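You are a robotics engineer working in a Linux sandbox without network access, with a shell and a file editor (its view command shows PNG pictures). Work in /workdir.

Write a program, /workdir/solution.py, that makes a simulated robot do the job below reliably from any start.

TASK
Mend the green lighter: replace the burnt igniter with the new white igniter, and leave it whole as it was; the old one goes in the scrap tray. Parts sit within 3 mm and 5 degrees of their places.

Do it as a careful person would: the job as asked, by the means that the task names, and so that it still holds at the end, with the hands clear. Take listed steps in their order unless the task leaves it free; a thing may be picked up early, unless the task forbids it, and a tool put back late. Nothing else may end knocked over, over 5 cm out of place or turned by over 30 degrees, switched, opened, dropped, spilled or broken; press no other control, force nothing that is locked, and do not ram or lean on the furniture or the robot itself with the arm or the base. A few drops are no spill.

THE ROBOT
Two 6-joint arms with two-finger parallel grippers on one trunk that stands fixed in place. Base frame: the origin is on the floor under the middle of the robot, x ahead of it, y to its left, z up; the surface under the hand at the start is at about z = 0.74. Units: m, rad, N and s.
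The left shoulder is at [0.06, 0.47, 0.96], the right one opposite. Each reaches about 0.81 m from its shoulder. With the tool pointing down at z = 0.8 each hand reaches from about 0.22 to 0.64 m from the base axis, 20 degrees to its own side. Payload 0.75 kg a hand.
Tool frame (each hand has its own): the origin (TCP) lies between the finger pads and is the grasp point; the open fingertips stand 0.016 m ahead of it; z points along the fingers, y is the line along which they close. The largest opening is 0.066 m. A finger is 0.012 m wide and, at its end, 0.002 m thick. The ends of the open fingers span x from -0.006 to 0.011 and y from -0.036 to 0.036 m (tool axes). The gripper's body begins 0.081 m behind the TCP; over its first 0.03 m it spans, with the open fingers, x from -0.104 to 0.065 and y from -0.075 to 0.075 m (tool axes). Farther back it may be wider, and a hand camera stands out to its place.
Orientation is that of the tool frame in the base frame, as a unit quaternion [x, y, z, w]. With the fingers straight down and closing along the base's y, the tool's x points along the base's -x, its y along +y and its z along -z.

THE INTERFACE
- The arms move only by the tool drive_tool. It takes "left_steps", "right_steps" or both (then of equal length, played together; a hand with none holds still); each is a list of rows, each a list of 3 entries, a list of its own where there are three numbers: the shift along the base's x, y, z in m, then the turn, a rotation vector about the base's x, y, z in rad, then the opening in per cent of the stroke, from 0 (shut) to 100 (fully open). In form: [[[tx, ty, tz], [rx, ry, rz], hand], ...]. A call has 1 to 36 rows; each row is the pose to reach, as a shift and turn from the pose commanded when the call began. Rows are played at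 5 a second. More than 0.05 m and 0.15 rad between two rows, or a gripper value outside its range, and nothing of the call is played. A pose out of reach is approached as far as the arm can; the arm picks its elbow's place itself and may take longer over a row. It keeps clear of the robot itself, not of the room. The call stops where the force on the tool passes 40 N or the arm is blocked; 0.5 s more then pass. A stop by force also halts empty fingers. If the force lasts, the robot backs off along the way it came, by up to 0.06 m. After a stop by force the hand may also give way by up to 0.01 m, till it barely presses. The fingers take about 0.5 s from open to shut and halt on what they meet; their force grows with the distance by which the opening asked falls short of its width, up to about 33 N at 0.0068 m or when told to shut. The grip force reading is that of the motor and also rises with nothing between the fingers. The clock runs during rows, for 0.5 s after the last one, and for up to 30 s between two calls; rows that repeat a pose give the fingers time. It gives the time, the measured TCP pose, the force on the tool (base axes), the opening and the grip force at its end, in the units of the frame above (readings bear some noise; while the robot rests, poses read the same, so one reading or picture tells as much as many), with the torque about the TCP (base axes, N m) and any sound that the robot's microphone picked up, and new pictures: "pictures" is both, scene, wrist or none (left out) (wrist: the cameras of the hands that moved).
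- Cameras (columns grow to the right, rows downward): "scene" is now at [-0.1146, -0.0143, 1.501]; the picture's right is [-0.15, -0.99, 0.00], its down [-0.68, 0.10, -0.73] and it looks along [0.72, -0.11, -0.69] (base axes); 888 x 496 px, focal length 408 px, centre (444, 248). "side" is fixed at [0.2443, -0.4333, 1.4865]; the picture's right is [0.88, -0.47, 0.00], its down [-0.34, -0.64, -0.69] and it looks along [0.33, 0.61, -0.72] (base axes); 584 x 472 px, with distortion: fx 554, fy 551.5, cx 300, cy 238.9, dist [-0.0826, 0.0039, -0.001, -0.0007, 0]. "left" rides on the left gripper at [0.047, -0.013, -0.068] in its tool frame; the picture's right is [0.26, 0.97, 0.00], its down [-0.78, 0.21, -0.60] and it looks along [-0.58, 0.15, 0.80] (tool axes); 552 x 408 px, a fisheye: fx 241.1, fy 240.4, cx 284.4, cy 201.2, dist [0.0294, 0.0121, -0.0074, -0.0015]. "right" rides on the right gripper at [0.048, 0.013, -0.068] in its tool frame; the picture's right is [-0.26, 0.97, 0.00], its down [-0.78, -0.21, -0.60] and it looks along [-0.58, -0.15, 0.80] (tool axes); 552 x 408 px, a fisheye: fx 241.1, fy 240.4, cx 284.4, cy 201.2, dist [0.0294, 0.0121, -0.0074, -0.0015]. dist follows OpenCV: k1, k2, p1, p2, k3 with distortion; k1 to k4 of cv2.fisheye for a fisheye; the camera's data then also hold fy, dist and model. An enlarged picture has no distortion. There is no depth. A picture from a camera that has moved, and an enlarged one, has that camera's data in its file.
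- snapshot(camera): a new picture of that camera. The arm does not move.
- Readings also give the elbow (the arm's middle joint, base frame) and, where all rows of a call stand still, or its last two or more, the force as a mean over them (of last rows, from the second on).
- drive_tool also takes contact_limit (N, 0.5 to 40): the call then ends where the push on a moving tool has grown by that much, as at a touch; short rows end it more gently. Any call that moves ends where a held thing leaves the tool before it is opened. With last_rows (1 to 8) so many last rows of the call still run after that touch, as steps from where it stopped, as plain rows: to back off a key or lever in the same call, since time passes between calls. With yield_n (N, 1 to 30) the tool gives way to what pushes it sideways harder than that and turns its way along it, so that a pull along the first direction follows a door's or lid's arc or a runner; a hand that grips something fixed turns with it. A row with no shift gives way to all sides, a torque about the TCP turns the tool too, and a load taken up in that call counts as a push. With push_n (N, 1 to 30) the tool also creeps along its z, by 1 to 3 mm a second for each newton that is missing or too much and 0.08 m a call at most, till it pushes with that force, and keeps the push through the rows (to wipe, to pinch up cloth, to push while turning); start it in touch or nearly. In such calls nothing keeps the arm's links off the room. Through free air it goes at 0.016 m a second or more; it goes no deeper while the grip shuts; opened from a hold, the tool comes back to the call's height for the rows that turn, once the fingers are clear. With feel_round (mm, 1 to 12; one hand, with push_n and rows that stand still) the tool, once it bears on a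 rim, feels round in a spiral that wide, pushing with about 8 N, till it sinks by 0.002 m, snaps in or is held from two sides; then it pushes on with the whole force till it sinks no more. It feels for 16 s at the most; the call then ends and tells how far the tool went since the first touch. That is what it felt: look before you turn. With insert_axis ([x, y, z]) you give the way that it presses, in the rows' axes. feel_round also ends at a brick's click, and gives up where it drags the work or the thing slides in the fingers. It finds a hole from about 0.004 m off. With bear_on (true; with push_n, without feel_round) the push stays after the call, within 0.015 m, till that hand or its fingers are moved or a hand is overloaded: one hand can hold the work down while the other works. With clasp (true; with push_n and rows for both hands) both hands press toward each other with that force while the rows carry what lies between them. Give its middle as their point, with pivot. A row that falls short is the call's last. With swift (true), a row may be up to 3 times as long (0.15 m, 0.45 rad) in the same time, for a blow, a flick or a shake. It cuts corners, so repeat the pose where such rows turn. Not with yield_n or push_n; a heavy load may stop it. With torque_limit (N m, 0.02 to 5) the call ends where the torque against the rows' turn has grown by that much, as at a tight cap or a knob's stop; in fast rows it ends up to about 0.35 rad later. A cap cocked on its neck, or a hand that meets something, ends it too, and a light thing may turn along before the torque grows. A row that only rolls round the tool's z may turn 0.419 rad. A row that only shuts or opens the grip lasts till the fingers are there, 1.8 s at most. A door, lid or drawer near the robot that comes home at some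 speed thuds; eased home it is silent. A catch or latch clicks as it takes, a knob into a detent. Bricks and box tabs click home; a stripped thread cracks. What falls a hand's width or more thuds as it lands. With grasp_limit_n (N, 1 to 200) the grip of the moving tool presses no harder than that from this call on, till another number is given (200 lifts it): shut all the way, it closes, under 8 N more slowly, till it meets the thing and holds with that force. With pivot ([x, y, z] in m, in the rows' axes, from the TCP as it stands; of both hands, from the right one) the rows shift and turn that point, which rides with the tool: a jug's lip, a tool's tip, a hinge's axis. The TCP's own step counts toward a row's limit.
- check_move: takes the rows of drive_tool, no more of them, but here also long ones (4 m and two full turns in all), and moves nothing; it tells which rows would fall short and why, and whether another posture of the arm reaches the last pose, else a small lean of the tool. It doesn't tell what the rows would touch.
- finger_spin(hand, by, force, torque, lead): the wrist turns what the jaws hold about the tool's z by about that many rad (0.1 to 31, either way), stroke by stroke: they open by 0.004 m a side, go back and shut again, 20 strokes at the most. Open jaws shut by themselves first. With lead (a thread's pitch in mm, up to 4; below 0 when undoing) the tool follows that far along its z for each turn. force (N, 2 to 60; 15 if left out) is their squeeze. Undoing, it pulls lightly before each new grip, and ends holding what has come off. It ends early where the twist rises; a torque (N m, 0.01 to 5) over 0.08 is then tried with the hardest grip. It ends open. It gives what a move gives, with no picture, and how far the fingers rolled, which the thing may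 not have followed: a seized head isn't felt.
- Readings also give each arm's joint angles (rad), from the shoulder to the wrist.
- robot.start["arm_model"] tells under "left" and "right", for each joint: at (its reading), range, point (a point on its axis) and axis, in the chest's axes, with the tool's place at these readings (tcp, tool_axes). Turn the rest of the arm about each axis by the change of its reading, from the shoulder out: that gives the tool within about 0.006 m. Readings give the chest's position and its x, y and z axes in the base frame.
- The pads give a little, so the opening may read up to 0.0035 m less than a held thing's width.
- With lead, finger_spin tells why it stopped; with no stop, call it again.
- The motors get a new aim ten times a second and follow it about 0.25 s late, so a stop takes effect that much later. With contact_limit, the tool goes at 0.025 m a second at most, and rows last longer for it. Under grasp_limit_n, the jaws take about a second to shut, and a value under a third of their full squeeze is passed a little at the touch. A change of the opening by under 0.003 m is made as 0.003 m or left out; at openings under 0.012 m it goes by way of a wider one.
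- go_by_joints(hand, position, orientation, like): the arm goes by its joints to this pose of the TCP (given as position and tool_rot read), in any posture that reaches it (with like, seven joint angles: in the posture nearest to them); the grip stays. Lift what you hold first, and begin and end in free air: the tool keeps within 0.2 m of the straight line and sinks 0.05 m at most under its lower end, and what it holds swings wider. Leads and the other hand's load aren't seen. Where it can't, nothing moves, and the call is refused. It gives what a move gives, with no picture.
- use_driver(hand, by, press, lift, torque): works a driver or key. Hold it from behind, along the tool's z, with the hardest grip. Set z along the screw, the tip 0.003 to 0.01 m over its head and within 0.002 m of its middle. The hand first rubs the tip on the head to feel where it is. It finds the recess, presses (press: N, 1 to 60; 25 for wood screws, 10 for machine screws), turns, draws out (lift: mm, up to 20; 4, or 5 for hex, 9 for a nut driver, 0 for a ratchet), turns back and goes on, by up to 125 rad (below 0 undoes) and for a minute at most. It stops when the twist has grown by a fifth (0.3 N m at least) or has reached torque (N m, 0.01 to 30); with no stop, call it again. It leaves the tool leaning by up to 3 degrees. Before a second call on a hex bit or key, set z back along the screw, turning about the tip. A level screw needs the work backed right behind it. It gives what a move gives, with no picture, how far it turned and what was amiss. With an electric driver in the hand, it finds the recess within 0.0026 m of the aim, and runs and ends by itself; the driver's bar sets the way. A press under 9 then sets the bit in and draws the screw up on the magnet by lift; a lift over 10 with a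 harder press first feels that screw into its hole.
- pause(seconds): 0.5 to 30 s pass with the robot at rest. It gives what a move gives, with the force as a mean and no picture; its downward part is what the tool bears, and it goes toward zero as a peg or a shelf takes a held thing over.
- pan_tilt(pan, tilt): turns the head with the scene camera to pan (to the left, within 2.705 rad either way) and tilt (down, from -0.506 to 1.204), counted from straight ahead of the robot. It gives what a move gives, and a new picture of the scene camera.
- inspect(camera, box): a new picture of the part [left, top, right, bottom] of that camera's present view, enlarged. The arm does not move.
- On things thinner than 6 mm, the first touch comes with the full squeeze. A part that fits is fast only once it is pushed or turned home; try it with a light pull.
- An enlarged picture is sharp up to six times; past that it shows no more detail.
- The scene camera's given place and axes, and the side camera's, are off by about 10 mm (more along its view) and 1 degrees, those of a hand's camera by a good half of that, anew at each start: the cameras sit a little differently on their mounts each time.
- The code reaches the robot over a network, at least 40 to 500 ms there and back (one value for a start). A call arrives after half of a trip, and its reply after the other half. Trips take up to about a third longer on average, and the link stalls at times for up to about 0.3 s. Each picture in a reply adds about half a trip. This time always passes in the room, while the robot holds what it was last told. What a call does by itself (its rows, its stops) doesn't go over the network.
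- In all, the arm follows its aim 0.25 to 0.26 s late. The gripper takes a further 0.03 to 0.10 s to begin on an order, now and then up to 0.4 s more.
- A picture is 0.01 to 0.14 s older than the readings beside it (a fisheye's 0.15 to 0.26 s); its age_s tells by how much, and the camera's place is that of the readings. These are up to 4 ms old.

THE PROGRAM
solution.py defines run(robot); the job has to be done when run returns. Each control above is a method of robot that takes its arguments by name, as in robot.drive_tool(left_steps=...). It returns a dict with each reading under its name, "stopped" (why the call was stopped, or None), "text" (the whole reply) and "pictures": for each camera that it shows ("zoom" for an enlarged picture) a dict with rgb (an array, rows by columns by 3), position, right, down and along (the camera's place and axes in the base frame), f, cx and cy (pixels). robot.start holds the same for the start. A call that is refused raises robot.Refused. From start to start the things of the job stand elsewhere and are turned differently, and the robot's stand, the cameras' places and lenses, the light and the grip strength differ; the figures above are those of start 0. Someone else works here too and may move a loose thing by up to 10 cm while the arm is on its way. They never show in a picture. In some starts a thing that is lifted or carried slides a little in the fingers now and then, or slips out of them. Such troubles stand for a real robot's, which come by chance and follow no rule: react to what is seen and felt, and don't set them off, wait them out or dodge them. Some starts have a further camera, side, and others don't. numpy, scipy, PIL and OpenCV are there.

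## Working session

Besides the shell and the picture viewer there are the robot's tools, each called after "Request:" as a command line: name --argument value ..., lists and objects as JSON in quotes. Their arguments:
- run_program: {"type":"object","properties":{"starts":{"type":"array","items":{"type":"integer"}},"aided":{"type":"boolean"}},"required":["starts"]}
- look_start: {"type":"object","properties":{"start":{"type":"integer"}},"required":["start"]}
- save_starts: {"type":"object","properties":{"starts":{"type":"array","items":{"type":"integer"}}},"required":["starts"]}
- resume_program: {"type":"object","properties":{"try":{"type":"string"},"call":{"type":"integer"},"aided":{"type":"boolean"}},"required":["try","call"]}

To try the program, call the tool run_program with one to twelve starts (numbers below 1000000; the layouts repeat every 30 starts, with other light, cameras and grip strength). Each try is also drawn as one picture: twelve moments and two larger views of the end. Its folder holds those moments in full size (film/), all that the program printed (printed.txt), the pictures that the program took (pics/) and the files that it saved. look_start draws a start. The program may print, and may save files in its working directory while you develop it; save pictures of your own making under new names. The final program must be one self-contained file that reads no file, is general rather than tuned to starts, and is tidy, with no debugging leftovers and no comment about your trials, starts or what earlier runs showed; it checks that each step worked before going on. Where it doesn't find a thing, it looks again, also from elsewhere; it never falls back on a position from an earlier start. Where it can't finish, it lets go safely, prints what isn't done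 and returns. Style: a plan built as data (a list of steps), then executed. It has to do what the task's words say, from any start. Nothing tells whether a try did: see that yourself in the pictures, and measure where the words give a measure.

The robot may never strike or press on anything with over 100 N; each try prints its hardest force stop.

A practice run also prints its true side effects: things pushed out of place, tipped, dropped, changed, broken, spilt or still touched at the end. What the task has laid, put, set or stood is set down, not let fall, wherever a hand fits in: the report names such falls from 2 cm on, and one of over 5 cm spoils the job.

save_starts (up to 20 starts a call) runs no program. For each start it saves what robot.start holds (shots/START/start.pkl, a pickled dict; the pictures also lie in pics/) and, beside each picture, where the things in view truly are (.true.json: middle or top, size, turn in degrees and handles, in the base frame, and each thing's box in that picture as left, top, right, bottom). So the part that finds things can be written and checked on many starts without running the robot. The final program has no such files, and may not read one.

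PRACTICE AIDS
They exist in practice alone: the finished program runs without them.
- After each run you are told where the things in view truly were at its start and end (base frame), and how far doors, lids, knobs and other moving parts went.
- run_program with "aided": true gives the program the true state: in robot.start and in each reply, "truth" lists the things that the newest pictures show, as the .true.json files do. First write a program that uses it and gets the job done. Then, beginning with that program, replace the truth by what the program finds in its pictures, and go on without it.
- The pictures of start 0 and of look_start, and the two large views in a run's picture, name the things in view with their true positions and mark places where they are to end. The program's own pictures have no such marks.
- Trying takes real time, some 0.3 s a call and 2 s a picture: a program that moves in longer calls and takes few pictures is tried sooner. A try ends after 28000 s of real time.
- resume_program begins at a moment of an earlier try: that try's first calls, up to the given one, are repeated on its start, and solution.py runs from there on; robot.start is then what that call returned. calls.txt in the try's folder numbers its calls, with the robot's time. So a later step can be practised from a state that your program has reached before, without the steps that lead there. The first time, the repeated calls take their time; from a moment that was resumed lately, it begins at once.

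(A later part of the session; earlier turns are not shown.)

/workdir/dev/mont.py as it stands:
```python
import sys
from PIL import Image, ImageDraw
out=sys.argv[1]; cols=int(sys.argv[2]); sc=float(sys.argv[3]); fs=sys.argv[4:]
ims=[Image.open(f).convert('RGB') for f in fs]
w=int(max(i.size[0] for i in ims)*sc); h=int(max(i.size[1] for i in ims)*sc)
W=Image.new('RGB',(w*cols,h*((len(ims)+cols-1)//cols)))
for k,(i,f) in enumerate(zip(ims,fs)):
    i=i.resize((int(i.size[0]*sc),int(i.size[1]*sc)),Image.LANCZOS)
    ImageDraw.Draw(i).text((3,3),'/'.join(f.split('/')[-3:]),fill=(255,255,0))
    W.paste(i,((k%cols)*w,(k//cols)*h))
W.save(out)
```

```bash
cd /workdir; ls; ls dev runs; wc -l dev/*.py; cat dev/mk.sh; cat dev/lib0.py dev/kin.py
```

```text
dev
pics
runs
shots
solution.py
start0
dev:
e1.py
e2.py
e3.py
e4.py
e5.py
e6.py
e7.py
e8.py
kin.py
lib0.py
lib1.py
mk.sh
model0.py
mont.py
p1.py
vis.py

runs:
002_start0
003_start0
004_start0
004_start1
004_start2
005_start0
006_start0
007_start0
007_start2
008_start0
009_start0
010_start0
011_start0
012_start0
   20 dev/e1.py
   12 dev/e2.py
   12 dev/e3.py
   16 dev/e4.py
   12 dev/e5.py
   20 dev/e6.py
   13 dev/e7.py
    8 dev/e8.py
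   24 dev/kin.py
   51 dev/lib0.py
   71 dev/lib1.py
    1 dev/model0.py
   11 dev/mont.py
   25 dev/p1.py
  103 dev/vis.py
  399 total
#!/bin/bash
cd /workdir/dev; cat lib0.py kin.py vis.py model0.py lib1.py "$@" > ../solution.py
import numpy as np, cv2, pickle, time
from scipy.spatial.transform import Rotation as Rot
np.set_printoptions(precision=4, suppress=True, linewidth=160)
def rv(v): return Rot.from_rotvec(v).as_matrix()
def logr(R): return Rot.from_matrix(R).as_rotvec()
def tool_R(cam_dir_deg, lean_deg=0.0, lean_to_deg=0.0):
    """fingers down; tool x (camera side) points to azimuth cam_dir; then the fingers lean toward azimuth lean_to"""
    a=np.radians(cam_dir_deg); x=np.array([np.cos(a),np.sin(a),0]); z=np.array([0,0,-1.]); y=np.cross(z,x)
    R=np.stack([x,y,z],1)
    b=np.radians(lean_to_deg); d=np.array([np.cos(b),np.sin(b),0])
    return rv(np.cross(z,d)*np.radians(lean_deg))@R
class Bot:
    def __init__(s, robot):
        s.r=robot; s.last=robot.start; s.log=[]
        s.cp={h:np.array(robot.start[h+'_position']) for h in ('left','right')}
        s.cR={h:Rot.from_quat(robot.start[h+'_tool_rot']).as_matrix() for h in ('left','right')}
        s.op={h:min(100.,robot.start[h+'_grip_width']/0.066*100) for h in ('left','right')}
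        for h in s.op:
            if robot.start[h+'_finger_force']>3: s.op[h]=0.
    def p(s,h): return np.array(s.last[h+'_position'])
    def R(s,h): return Rot.from_quat(s.last[h+'_tool_rot']).as_matrix()
    def F(s,h): return np.array(s.last[h+'_contact_force'])
    def move(s,h,p=None,R=None,op=None,step=0.03,hold=1,n=None,**kw):
        p=s.cp[h] if p is None else np.array(p,float); R=s.cR[h] if R is None else R
        op=s.op[h] if op is None else op
        d=p-s.cp[h]; w=logr(R@s.cR[h].T)
        if n is None: n=int(max(1,np.ceil(np.linalg.norm(d)/step),np.ceil(np.linalg.norm(w)/0.13)))
        rows=[[list(map(float,d*i/n)),list(map(float,w*i/n)),float(op)] for i in range(1,n+1)]
        rows+= [rows[-1]]*hold
        r=s.r.drive_tool(**{h+'_steps':rows},**kw)
        s.last=r; s.cp[h]=p; s.cR[h]=R; s.op[h]=op
        if r['stopped']: print('STOP',r['stopped'])
        s.keep(h,r)
        return r
    def keep(s,h,r):
        s.log.append(dict(h=h,cp=s.cp[h].copy(),cR=s.cR[h].copy(),r={k:v for k,v in r.items() if k!='pictures'}))
    def show(s,h,tag=''):
        print(tag,h,'p',s.p(h),'err mm',np.round((s.p(h)-s.cp[h])*1e3,1),'deg',np.round(np.degrees(logr(s.R(h)@s.cR[h].T)),1),'F',s.F(h),'w',s.last[h+'_grip_width'],s.last[h+'_finger_force'],'q',s.last[h+'_joint angles'])
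    def settle(s,h,p,R,n=3,tol=0.001):
        for i in range(n):
            e=np.array(p)-s.p(h); w=logr(R@s.R(h).T)
            if np.linalg.norm(e)<tol and np.linalg.norm(w)<0.01: break
            s.move(h,s.cp[h]+e,rv(w)@s.cR[h])
    def truth(s,r=None,only=None):
        r=r or s.last
        t=r.get('truth')
        if t is None: return
        if isinstance(t,dict): t=t.get('things',t)
        for x in t:
            if 'centre' in x and 'board' not in x['name'] and 'tray' not in x['name'] and 'leaflet' not in x['name'] and (only is None or any(o in x['name'] for o in only)): print('   T',x['name'],x['centre'],x['size'],x['yaw'],x['tilt'],x['foot_top_z'])
    def save(s): pickle.dump(s.log,open('log.pkl','wb'))
import numpy as np
from scipy.spatial.transform import Rotation as Rot
def rv(v): return Rot.from_rotvec(v).as_matrix()
def logr(R): return Rot.from_matrix(R).as_rotvec()
J6=[0,1,3,4,5,6]
class Kin:
    def __init__(s,m,chest=(0,0,0.96)):
        s.at=np.array(m['at'])[J6]; s.pt=np.array(m['point'])[J6]+chest; s.ax=np.array(m['axis'])[J6]
        s.ax/=np.linalg.norm(s.ax,axis=1)[:,None]
        s.tcp=np.array(m['tcp'])+chest; s.R=Rot.from_matrix(np.array(m['tool_axes']).T).as_matrix(); s.range=np.array(m['range'])[J6]
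    def fk(s,q):
        R=np.eye(3); t=np.zeros(3); A=[];P=[]
        for i in range(6):
            A.append(R@s.ax[i]); P.append(R@s.pt[i]+t)
            Ri=rv(s.ax[i]*(q[i]-s.at[i])); t=t+R@(s.pt[i]-Ri@s.pt[i]); R=R@Ri
        p=R@s.tcp+t; A=np.array(A);P=np.array(P)
        return p,R@s.R,np.vstack([np.cross(A,p-P).T,A.T])
    def ik(s,p,R,q):
        q=np.array(q,float)
        for i in range(50):
            p1,R1,J=s.fk(q); e=np.r_[p-p1,logr(R@R1.T)]
            if np.abs(e).max()<1e-7: break
            d=np.linalg.solve(J.T@J+1e-6*np.eye(6),J.T@e); q+=d/max(1,np.abs(d).max()/0.3)
        return q
```

```bash
cd /workdir; cat dev/vis.py dev/model0.py dev/lib1.py dev/p1.py
```

```text
import numpy as np, cv2, json
from scipy.spatial.transform import Rotation as Rot
from scipy.ndimage import map_coordinates, gaussian_filter
np.set_printoptions(precision=4, suppress=True, linewidth=160)
def rv(v): return Rot.from_rotvec(v).as_matrix()
def logr(R): return Rot.from_matrix(R).as_rotvec()
class Pic:
    def __init__(s,d):
        if isinstance(d,str):
            f=d; d=json.load(open(f.replace('.png','.json'))); d['rgb']=cv2.imread(f)[:,:,::-1]; s.name=f
        s.d=d; s.rgb=np.asarray(d['rgb'],np.float32); s.t=np.array(d['position'],float)
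        s.R=Rot.from_matrix(np.stack([d['right'],d['down'],d['along']],1)).as_matrix()
        s.t0,s.R0=s.t.copy(),s.R.copy()
        s.f=np.array([d['f'],d.get('fy',d['f'])]); s.c=np.array([d['cx'],d['cy']])-0.5; s.model=d.get('model'); s.k=d.get('dist')
    def pc(s,X):
        if s.model=='fisheye':
            r=np.hypot(X[...,0],X[...,1])+1e-12; th=np.arctan2(r,X[...,2]); k=s.k; t2=th*th
            return X[...,:2]*(th*(1+t2*(k[0]+t2*(k[1]+t2*(k[2]+t2*k[3]))))/r)[...,None]*s.f+s.c
        u=X[...,:2]/X[...,2:]
        if s.model=='radial':
            r2=(u*u).sum(-1,keepdims=True); u=u*(1+s.k[0]*r2+s.k[1]*r2*r2)
        return u*s.f+s.c
    def proj(s,X): return s.pc((np.asarray(X)-s.t)@s.R)
    def rayc(s,uv):
        u=(np.asarray(uv,float)-s.c)/s.f
        if s.model=='fisheye':
            r=np.linalg.norm(u,axis=-1)+1e-12; th=r.copy(); k=s.k
            for i in range(8): t2=th*th; th=r/(1+t2*(k[0]+t2*(k[1]+t2*(k[2]+t2*k[3]))))
            return np.concatenate([u*(np.sin(th)/r)[...,None],np.cos(th)[...,None]],-1)
        v=np.concatenate([u,np.ones(u.shape[:-1]+(1,))],-1); return v/np.linalg.norm(v,axis=-1,keepdims=True)
    def onz(s,uv,z):
        d=s.rayc(uv)@s.R.T; return s.t+d*((z-s.t[2])/d[...,2])[...,None]
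    def top(s,x0,x1,y0,y1,z,res,img=None):
        """rows: x falling, cols: y falling (as the robot sees it)"""
        X,Y=np.meshgrid(np.arange(x1,x0,-res),np.arange(y1,y0,-res),indexing='ij')
        uv=s.proj(np.stack([X,Y,np.full_like(X,z)],-1)).astype(np.float32)
        return cv2.remap(s.rgb if img is None else img,uv[...,0],uv[...,1],cv2.INTER_CUBIC)
def samp(img,uv): return map_coordinates(img,[uv[...,1],uv[...,0]],order=1,mode='nearest')
def search(img,uv,n,r,ridge=False):
    """offset along n of the strongest fall of img"""
    t=np.arange(-r-1,r+1.01,0.5); tg=np.stack([-n[:,1],n[:,0]],1)
    P=sum(samp(img,uv[:,None]+t[None,:,None]*n[:,None]+a*tg[:,None]) for a in (-1,0,1))/3
    G=(P[:,:-4]-P[:,4:]) if not ridge else (P[:,2:-2]-0.5*(P[:,:-4]+P[:,4:]))
    t=t[2:-2]; k=np.clip(G.argmax(1),1,len(t)-2); i=np.arange(len(uv)); a,b,c=G[i,k-1],G[i,k],G[i,k+1]
    return t[k]+0.5*np.clip(0.5*(a-c)/np.minimum(a-2*b+c,-1e-9),-1,1),b
def seg(a,b,step):
    a,b=np.array(a,float),np.array(b,float); n=max(2,int(np.linalg.norm(b-a)/step)); t=(np.arange(n)+0.5)/n
    return a+t[:,None]*(b-a),np.tile((b-a)/np.linalg.norm(b-a),(n,1))
def inside(p,uv,m=4):
    h,w=p.rgb.shape[:2]; ok=(uv[:,0]>m)&(uv[:,0]<w-m)&(uv[:,1]>m)&(uv[:,1]<h-m)
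    if p.model=='fisheye': ok&=np.linalg.norm(uv-p.c,axis=1)<262
    return ok
def fitcam(p,sets,radii,prior=(0.02,0.1)):
    """sets: (X,T,img,minstrength,ridge,mask)"""
    for r in radii:
        A=[];y=[]
        for X,T,img,ms,ridge,mask,rmax in sets:
            if r>rmax: continue
            uv=p.proj(X); ok=inside(p,uv)&(((X-p.t)@p.R)[:,2]>0.02)
            if mask is not None: ok&=samp(mask,uv)>0.99
            X,T,uv=X[ok],T[ok],uv[ok]
            if not len(X): continue
            d=p.proj(X+1e-4*T)-uv; d/=np.linalg.norm(d,axis=1)[:,None]; n=np.stack([-d[:,1],d[:,0]],1)
            o,st=search(img,uv,n,r,ridge); ok=st>ms
            Jx=np.stack([((p.proj(X+1e-5*e)-uv)*n).sum(1)/1e-5 for e in np.eye(3)],1)
            A.append(np.c_[-Jx,-np.cross(X-p.t,Jx)][ok]); y.append(o[ok])
        A=np.vstack(A);y=np.concatenate(y); x=np.zeros(6); W=np.diag([1/prior[0]]*3+[1/prior[1]]*3)**2; x0=np.r_[p.t-p.t0,logr(p.R@p.R0.T)]
        for sc in (r,r/2,r/4,max(r/8,0.4),max(r/8,0.4)):
            w=1/(1+((A@x-y)/sc)**2)**2; x=np.linalg.solve(A.T@(A*w[:,None])+W,A.T@(w*y)-W@x0)
        p.t=p.t+x[:3]; p.R=rv(x[3:])@p.R
    return len(y),np.median(np.abs(A@x-y))
def boardfit(p,grid=True,radii=(20,14,10,6,4,3,2,2,1.5,1.5)):
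    c=[(0.425,-0.2),(0.685,-0.2),(0.685,0.44),(0.425,0.44)]
    S=[seg(c[i]+(0.751,),c[(i+1)%4]+(0.751,),0.003) for i in range(4)]
    X=np.vstack([s[0] for s in S]);T=np.vstack([s[1] for s in S])
    g=cv2.GaussianBlur(p.rgb,(0,0),0.7); lum=g.sum(2)
    wood=(g[...,0]-g[...,2])/(lum+30); bright=cv2.erode((lum>170).astype(np.float32),np.ones((5,5)))
    sets=[(X,T,-wood,0.02,False,None,99)]
    if grid:
        S=[seg((x,-0.19,0.751),(x,0.43,0.751),0.002) for x in np.arange(0.445,0.68,0.02)]+[seg((0.43,y,0.751),(0.68,y,0.751),0.002) for y in np.arange(-0.18,0.43,0.02)]
        m=cv2.erode(((lum>200)&(np.ptp(g,axis=2)/lum<0.045)).astype(np.float32),np.ones((7,7)))
        sets.append((np.vstack([s[0] for s in S]),np.vstack([s[1] for s in S]),np.log(lum+1),0.002,True,m,3))
    return fitcam(p,sets,radii)
MOUNT={'left':(np.array([0.0475,-0.0126,-0.0676]),rv([-0.5434,-0.4182,1.264])),'right':(np.array([0.0476,0.0126,-0.0675]),rv([-0.4478,-0.5826,1.7592]))}
FX=0.0
def finger_edges(w,L=0.03):
    X=[];T=[]
    for s in (-1,1):
        A=np.array([FX+0.005,0.00156,0.016]);B=np.array([FX+0.005,0,0.016]);C=np.array([FX-0.005,0,0.016])
        for a,b in ((A+np.array([0.2,0.451,-1])*L,A),(B,C),(C,C+np.array([-0.328,0.09,-1])*L)):
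            a=(a+[0,w/2,0])*[1,s,1]; b=(b+[0,w/2,0])*[1,s,1]
            x,t=seg(a,b,0.0012); X.append(x[1:-1]);T.append(-t[1:-1]*s)
    return np.vstack(X),np.vstack(T)
def calib(p,h,w):
    X,T=finger_edges(w); t,R=MOUNT[h]; q=Pic(p.d); q.t=q.t0=t.copy(); q.R=q.R0=R.copy()
    g=np.log(cv2.GaussianBlur(p.rgb.sum(2),(0,0),1.2)+60)
    uv=q.proj(X); d=q.proj(X+1e-4*T)-uv; d/=np.linalg.norm(d,axis=1)[:,None]; n=np.stack([-d[:,1],d[:,0]],1)
    a=np.arange(-0.014,0.0141,0.001); O=np.stack(np.meshgrid(a,a,a[::2]),-1).reshape(-1,3)@R.T
    U=q.proj(X[None,::3]-O[:,None]); sc=np.clip(samp(g,U-2*n[::3])-samp(g,U+2*n[::3]),-0.4,0.4).mean(1)
    q.t=t+O[sc.argmax()]
    g=cv2.GaussianBlur(p.rgb.sum(2),(0,0),0.6)
    r=fitcam(q,[(X,T,g,20,False,None,99)],(4,3,2,2),prior=(0.05,0.05))
    return q.t,q.R,sc.max(),r
MODEL0={'left': {'at': [0.60214, 0.03176, 0.00017, 1.43798, 0.00087, 1.68285, 0.60161], 'range': [[-3.05433, 3.05433], [-1.81514, 1.22173], [0.0, 0.0], [0.03491, 3.10669], [-3.05433, 3.05433], [-1.8326, 2.19911], [-3.05433, 3.05433]], 'point': [[0.06, 0.47, -0.0481], [0.06, 0.47, 0.0], [0.06, 0.47, 0.0], [0.1169, 0.4309, 0.298], [0.2809, 0.3182, 0.3182], [0.3629, 0.2619, 0.3282], [0.3619, 0.2624, 0.2235]], 'axis': [[0.0, 0.0, -1.0], [0.5664, 0.8241, 0.0], [0.0, 0.0, 0.0], [0.5664, 0.8241, 0.0], [-0.8199, 0.5635, -0.1009], [0.5665, 0.8241, -0.0008], [0.0095, -0.0055, 0.9999]], 'slides': [False, False, False, False, False, False, False], 'tcp': [0.361, 0.263, 0.1285], 'tool_axes': [[-1.0, -0.0003, 0.0087], [-0.0002, 1.0, 0.0055], [-0.0087, 0.0055, -0.9999]]}, 'right': {'at': [1.08106, 0.47665, 0.0, 0.89274, 0.00087, 1.78477, 1.07914], 'range': [[-3.05433, 3.05433], [-1.81514, 1.22173], [0.0, 0.0], [0.03491, 3.10669], [-3.05433, 3.05433], [-1.8326, 2.19911], [-3.05433, 3.05433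]], 'point': [[0.06, -0.47, -0.048], [0.06, -0.47, 0.0], [0.06, -0.47, 0.0], [0.1496, -0.3018, 0.2392], [0.2418, -0.1289, 0.2792], [0.2879, -0.0424, 0.2992], [0.2872, -0.0436, 0.1945]], 'axis': [[0.0, 0.0, 1.0], [-0.8825, 0.4704, 0.0], [0.0, 0.0, 0.0], [-0.8825, 0.4704, 0.0], [0.4609, 0.8646, 0.2], [-0.8825, 0.4702, 0.0009], [-0.0067, -0.0107, -0.9999]], 'slides': [False, False, False, False, False, False, False], 'tcp': [0.2866, -0.0446, 0.0995], 'tool_axes': [[-1.0, -0.0012, 0.0059], [-0.0013, 0.9999, -0.0107], [-0.0059, -0.0107, -0.9999]]}}
class Arm:
    """joint-space control with dead-band inversion"""
    WIDTH=np.array([0.004,0.044,0.005,0.002,0.002,0.003])
    def __init__(s,b,h):
        s.b=b; s.h=h; s.K=Kin(b.model[h]); s.read()
        s.qc=s.K.ik(b.cp[h],b.cR[h],s.q); s.mid=s.qc-s.q
    def read(s):
        b=s.b; s.q=s.K.ik(b.p(s.h),b.R(s.h),np.array(b.last[s.h+'_joint angles'])[J6])
    def play(s,qs,op=None,hold=1,**kw):
        b=s.b;h=s.h; op=b.op[h] if op is None else op
        rows=[]; pp,RR=b.cp[h],b.cR[h]; q0=s.qc
        for q in qs:
            p,R,_=s.K.fk(q)
            n=int(max(1,np.ceil(np.linalg.norm(p-pp)/0.04),np.ceil(np.linalg.norm(logr(R@RR.T))/0.12)))
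            for i in range(1,n+1):
                pi,Ri,_=s.K.fk(q0+(q-q0)*i/n)
                rows.append([[round(float(v),4) for v in pi-b.cp[h]],[round(float(v),4) for v in logr(Ri@b.cR[h].T)],float(op)])
            pp,RR,q0=p,R,q
        rows+=[rows[-1]]*hold
        r=b.r.drive_tool(**{h+'_steps':rows},**kw)
        b.last=r; b.cp[h]=b.cp[h]+rows[-1][0]; b.cR[h]=rv(rows[-1][1])@b.cR[h]; b.op[h]=op; s.qc=qs[-1].copy()
        if r['stopped']: print('STOP',r['stopped'])
        s.read(); b.keep(h,r); return r
    def go(s,p,R,op=None,step=0.02,learn=True,**kw):
        s.read(); p0,R0=s.b.p(s.h),s.b.R(s.h); p=np.array(p,float); w=logr(R@R0.T)
        n=int(min(26,max(1,np.ceil(np.linalg.norm(p-p0)/step),np.ceil(np.linalg.norm(w)/0.11))))
        q=s.q.copy(); e=s.qc-s.q; qs=[]; q00=q.copy(); sg=np.zeros(6)
        for i in range(1,n+1):
            qn=s.K.ik(p0+(p-p0)*i/n,rv(w*i/n)@R0,q); d=qn-q
            mv=np.abs(d)>(0.0007 if n==1 else 0.0003)
            e=np.where(mv,s.mid+np.sign(d)*s.WIDTH/2,e); sg=np.where(mv,np.sign(d),sg)
            q=np.where(mv,qn,q); qs.append(q+e)
        r=s.play(qs,op,**kw)
        if learn and not r['stopped']:
            s.mid=s.mid+np.where(sg!=0,np.clip(q-s.q,-0.02,0.02),0)*0.6
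        return r
    def servo(s,p,R,n=4,tol=0.0007,op=None,**kw):
        for i in range(n):
            r=s.go(p,R,op,**kw)
            e=s.b.p(s.h)-p; w=logr(s.b.R(s.h)@R.T)
            if s.b.verbose: print('  servo',i,np.round(e*1e3,1),np.round(np.degrees(w),1),np.round(s.mid*1e3))
            if np.linalg.norm(e)<tol and np.linalg.norm(w)<0.012: break
        return r
def setup(robot):
    b=Bot(robot); b.model=robot.start.get('arm_model',MODEL0); b.verbose=False
    return b,Arm(b,'left'),Arm(b,'right')
GT=np.array([0.0025,0,0.016])
class Eye:
    """true pose of the fingertip frame from the hand camera"""
    def __init__(s,arm): s.a=arm; s.b=arm.b; s.h=arm.h; s.ct=None; s.dp=np.zeros(3); s.dR=np.eye(3)
    def tip(s):
        R=s.b.R(s.h); return s.b.p(s.h)+R@GT+s.dp, s.dR@R
    def cal(s):
        p=Pic(s.b.r.snapshot(camera=s.h)['pictures'][s.h]); t,s.cR,sc,r=calib(p,s.h,s.b.last[s.h+'_grip_width']); s.ct=t-[0,0,0.016]
        print('cal',s.h,np.round((t-MOUNT[s.h][0])*1e3,1),sc,r)
    def look(s,fit=True):
        rep=s.b.r.snapshot(camera=s.h); p=Pic(rep['pictures'][s.h]); tp,tR=s.tip()
        p.t=p.t0=tp+tR@s.ct; p.R=p.R0=tR@s.cR
        if fit:
            r=boardfit(p,False); R=p.R@s.cR.T; t=p.t-R@s.ct
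            s.dp=s.dp+t-tp; s.dR=R@s.b.R(s.h).T
            print('look',s.h,'tip',np.round(t*1e3,1),'dp',np.round(s.dp*1e3,1),'dR',np.round(np.degrees(logr(s.dR)),1),r[0],round(r[1],2))
        s.b.log.append(dict(pic=True,t=p.t,R=p.R,tip=s.tip(),pos=p.d['position']))
        return p,rep
    def rd(s,p,R):
        Rr=s.dR.T@R; return np.array(p)-s.dp-Rr@GT,Rr
    def go(s,p,R,**kw): return s.a.go(*s.rd(p,R),**kw)
    def servo(s,p,R,**kw): return s.a.servo(*s.rd(p,R),**kw)
    def show(s,tag=''):
        s.a.read(); b=s.b;h=s.h; print(tag,h,'tip',np.round(s.tip()[0]*1e3,1),'F',b.F(h),'M',b.last[h+'_moment'],'w',b.last[h+'_grip_width'],b.last[h+'_finger_force'],'e',np.round((s.a.qc-s.a.q)*1e3),[l for l in b.last['text'].split('\n') if 'sound' in l.lower() or 'click' in l.lower() or 'heard' in l.lower()])
    def grip(s,op,hold=4,**kw): return s.a.play([s.a.qc],op,hold=hold,**kw)
def zoom(robot,cam,X,half):
    p=Pic(robot.start['pictures'][cam]); u=p.proj(np.array(X)); return robot.inspect(camera=cam,box=[int(u[0]-half),int(u[1]-half*0.6),int(u[0]+half),int(u[1]+half*0.6)])
def thing(rep,name):
    for t in rep['truth']:
        if name in t['name'] and 'centre' in t: return np.array(t['centre']),t['yaw']
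def collar_off(robot):
    b,L,Rr=setup(robot); E=Eye(L); G=Eye(Rr)
    RR=rv(np.array([0,-1,0])*np.radians(26))@tool_R(88,20,88)
    Rr.go([0.42,-0.10,0.95],tool_R(130,20,60)); G.go([0.54,0.02,0.84],RR); G.cal(); G.look(); G.dp+=[0.002,0.002,0.005]
    z=RR[:,2]; T=np.array([0.5617,0.022,0.764])
    G.servo(T-0.02*z,RR,op=40)
    G.servo(T+0.004*z,RR)
    G.grip(0); G.show('grip'); p,rep=G.look(False); b.truth(rep,['collar','lighter'])
    R=tool_R(-92,20,-90)
    L.go([0.50,0.2,0.95],R); L.go([0.565,0.14,0.86],R); E.cal(); p,rep=E.look()
    c=thing(rep,'collar')[0]
    E.servo(c+[0,-0.003,0.036],R,op=60); E.look()
    E.servo(c+[0,-0.003,-0.004],R)
    E.grip(0); E.show('grip')
    for d in range(4):
        L.play([L.K.ik(b.cp['left']+np.array([-0.035,-1,0])*0.013,b.cR['left'],L.qc)])
    p,rep=E.look(False); b.truth(rep,['collar','lighter'])
    E.grip(60); E.go(E.tip()[0]+[0,0.01,0.05],R,learn=False)
    G.grip(40); Rr.read(); G.go(G.tip()[0]-0.05*z,RR,learn=False); G.go([0.48,-0.05,0.88],RR)
    return b,L,Rr,E,G
```

View /workdir/start0/pics/000_scene.png

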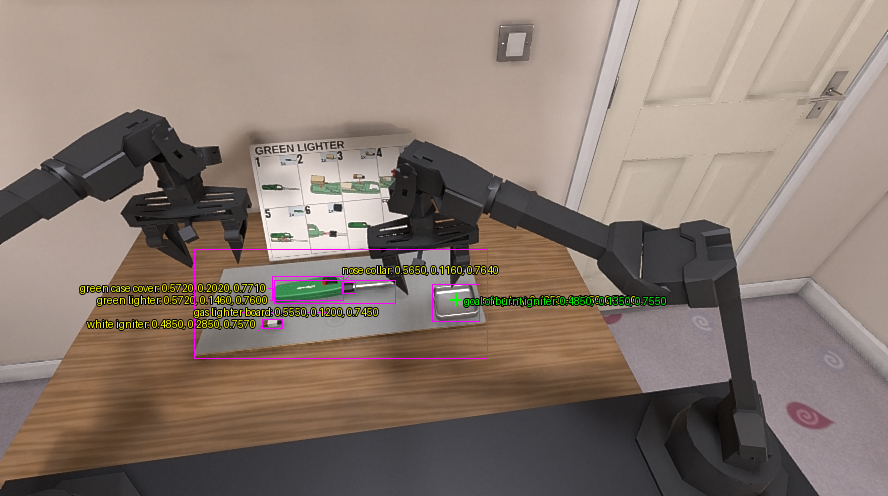

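```bash
cd /workdir; ls runs/005_start0/pics runs/012_start0/pics runs/002_start0/pics runs/003_start0/pics; cat dev/e8.py; cat shots/3/pics/000_scene.true.json | head -c 3000
```

```text
runs/002_start0/pics:
000_left.json
000_left.png
000_right.json
000_right.png
000_scene.json
000_scene.png
000_side.json
000_side.png
001_scene.json
001_scene.png
002_zoom.json
002_zoom.png
003_zoom.json
003_zoom.png
004_zoom.json
004_zoom.png
005_zoom.json
005_zoom.png
006_zoom.json
006_zoom.png
007_zoom.json
007_zoom.png
008_zoom.json
008_zoom.png
009_zoom.json
009_zoom.png
010_zoom.json
010_zoom.png
011_zoom.json
011_zoom.png
012_zoom.json
012_zoom.png

runs/003_start0/pics:
000_left.json
000_left.png
000_right.json
000_right.png
000_scene.json
000_scene.png
000_side.json
000_side.png
004_left.json
004_left.png
004_scene.json
004_scene.png
005_left.json
005_left.png
005_scene.json
005_scene.png
006_zoom.json
006_zoom.png
107_left.json
107_left.png
109_left.json
109_left.png

runs/005_start0/pics:
000_left.json
000_left.png
000_right.json
000_right.png
000_scene.json
000_scene.png
000_side.json
000_side.png
009_left.json
009_left.png
010_zoom.json
010_zoom.png
011_left.json
011_left.png
012_zoom.json
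012_zoom.png
013_left.json
013_left.png
015_zoom.json
015_zoom.png
016_left.json
016_left.png
017_zoom.json
017_zoom.png
024_left.json
024_left.png
030_left.json
030_left.png
036_left.json
036_left.png
042_left.json
042_left.png
047_left.json
047_left.png
053_left.json
053_left.png
059_left.json
059_left.png
065_left.json
065_left.png

runs/012_start0/pics:
000_left.json
000_left.png
000_right.json
000_right.png
000_scene.json
000_scene.png
000_side.json
000_side.png
005_left.json
005_left.png
006_left.json
006_left.png
008_left.json
008_left.png
011_left.json
011_left.png
013_left.json
013_left.png
015_left.json
015_left.png
018_left.json
018_left.png
021_left.json
021_left.png
023_left.json
023_left.png
025_left.json
025_left.png
028_left.json
028_left.png
030_left.json
030_left.png
033_left.json
033_left.png
035_left.json
035_left.png
def run(robot):
    b,L,Rr=setup(robot); E=Eye(L)
    b.move('right',[0.33,-0.25,1.0])
    R=tool_R(-90,20,-90)
    L.go([0.50,0.2,0.95],R); L.go([0.565,0.16,0.86],R); E.cal(); E.look()
    for p,R in (([0.57,0.2,0.80],tool_R(-90,20,-90)),([0.57,0.15,0.80],tool_R(-90,20,-90)),([0.57,0.11,0.80],tool_R(-90,25,-90)),([0.57,0.27,0.80],tool_R(-90,10,-90)),([0.57,0.33,0.79],tool_R(-90,35,-90)),([0.63,0.2,0.80],tool_R(-90,20,-60)),([0.64,0.24,0.79],tool_R(-90,15,-60)),([0.51,0.2,0.79],tool_R(-90,20,-90)),([0.48,0.15,0.79],tool_R(-90,20,-90)),([0.51,0.2,0.79],tool_R(180,10,0)),([0.46,0.2,0.78],tool_R(180,15,0)),([0.51,0.09,0.79],tool_R(-150,20,-30))):
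        E.go(p,R,hold=3); robot.snapshot(camera='left')
    b.save()
{"time_s": 0.0, "things": [{"name": "white igniter", "centre": [0.485, 0.285, 0.757], "size": [0.041, 0.012, 0.012], "yaw": -90.0, "tilt": 0, "foot_top_z": [0.751, 0.763], "box": [249, 313, 269, 322]}, {"name": "red trigger", "centre": [0.574, 0.172, 0.764], "size": [0.047, 0.031, 0.015], "yaw": -90.0, "tilt": 0, "foot_top_z": [0.757, 0.772]}, {"name": "green case cover", "centre": [0.572, 0.202, 0.771], "size": [0.182, 0.054, 0.013], "yaw": -90.0, "tilt": 0, "foot_top_z": [0.764, 0.777], "box": [258, 270, 327, 295]}, {"name": "nose collar", "centre": [0.565, 0.116, 0.764], "size": [0.024, 0.024, 0.026], "yaw": 88.0, "tilt": 90, "foot_top_z": [0.752, 0.776], "box": [327, 275, 339, 286]}, {"name": "scrap tray", "top": [0.485, -0.135, 0.755], "size": [0.094, 0.084], "yaw": -90.0}, {"name": "scrap tray", "centre": [0.485, -0.135, 0.762], "size": [0.1, 0.09, 0.022], "yaw": -90.0, "tilt": 0, "foot_top_z": [0.751, 0.773], "box": [413, 272, 457, 308]}, {"name": "gas lighter board", "centre": [0.555, 0.12, 0.745], "size": [0.64, 0.26, 0.011], "yaw": -90.0, "tilt": 0, "foot_top_z": [0.74, 0.751], "box": [183, 238, 465, 355]}, {"name": "green lighter", "centre": [0.572, 0.146, 0.76], "size": [0.294, 0.054, 0.018], "yaw": -90.0, "tilt": 0, "foot_top_z": [0.751, 0.769], "box": [261, 272, 379, 298]}]}
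```

```bash
cd /workdir; python3 dev/mont.py /tmp/m1.png 3 0.6 runs/002_start0/pics/00[2-9]_zoom.png runs/002_start0/pics/01[0-2]_zoom.png; python3 dev/mont.py /tmp/m2.png 3 1.0 runs/012_start0/pics/{008,011,013,015,025,030}_left.png
```

```text
(no output)
```

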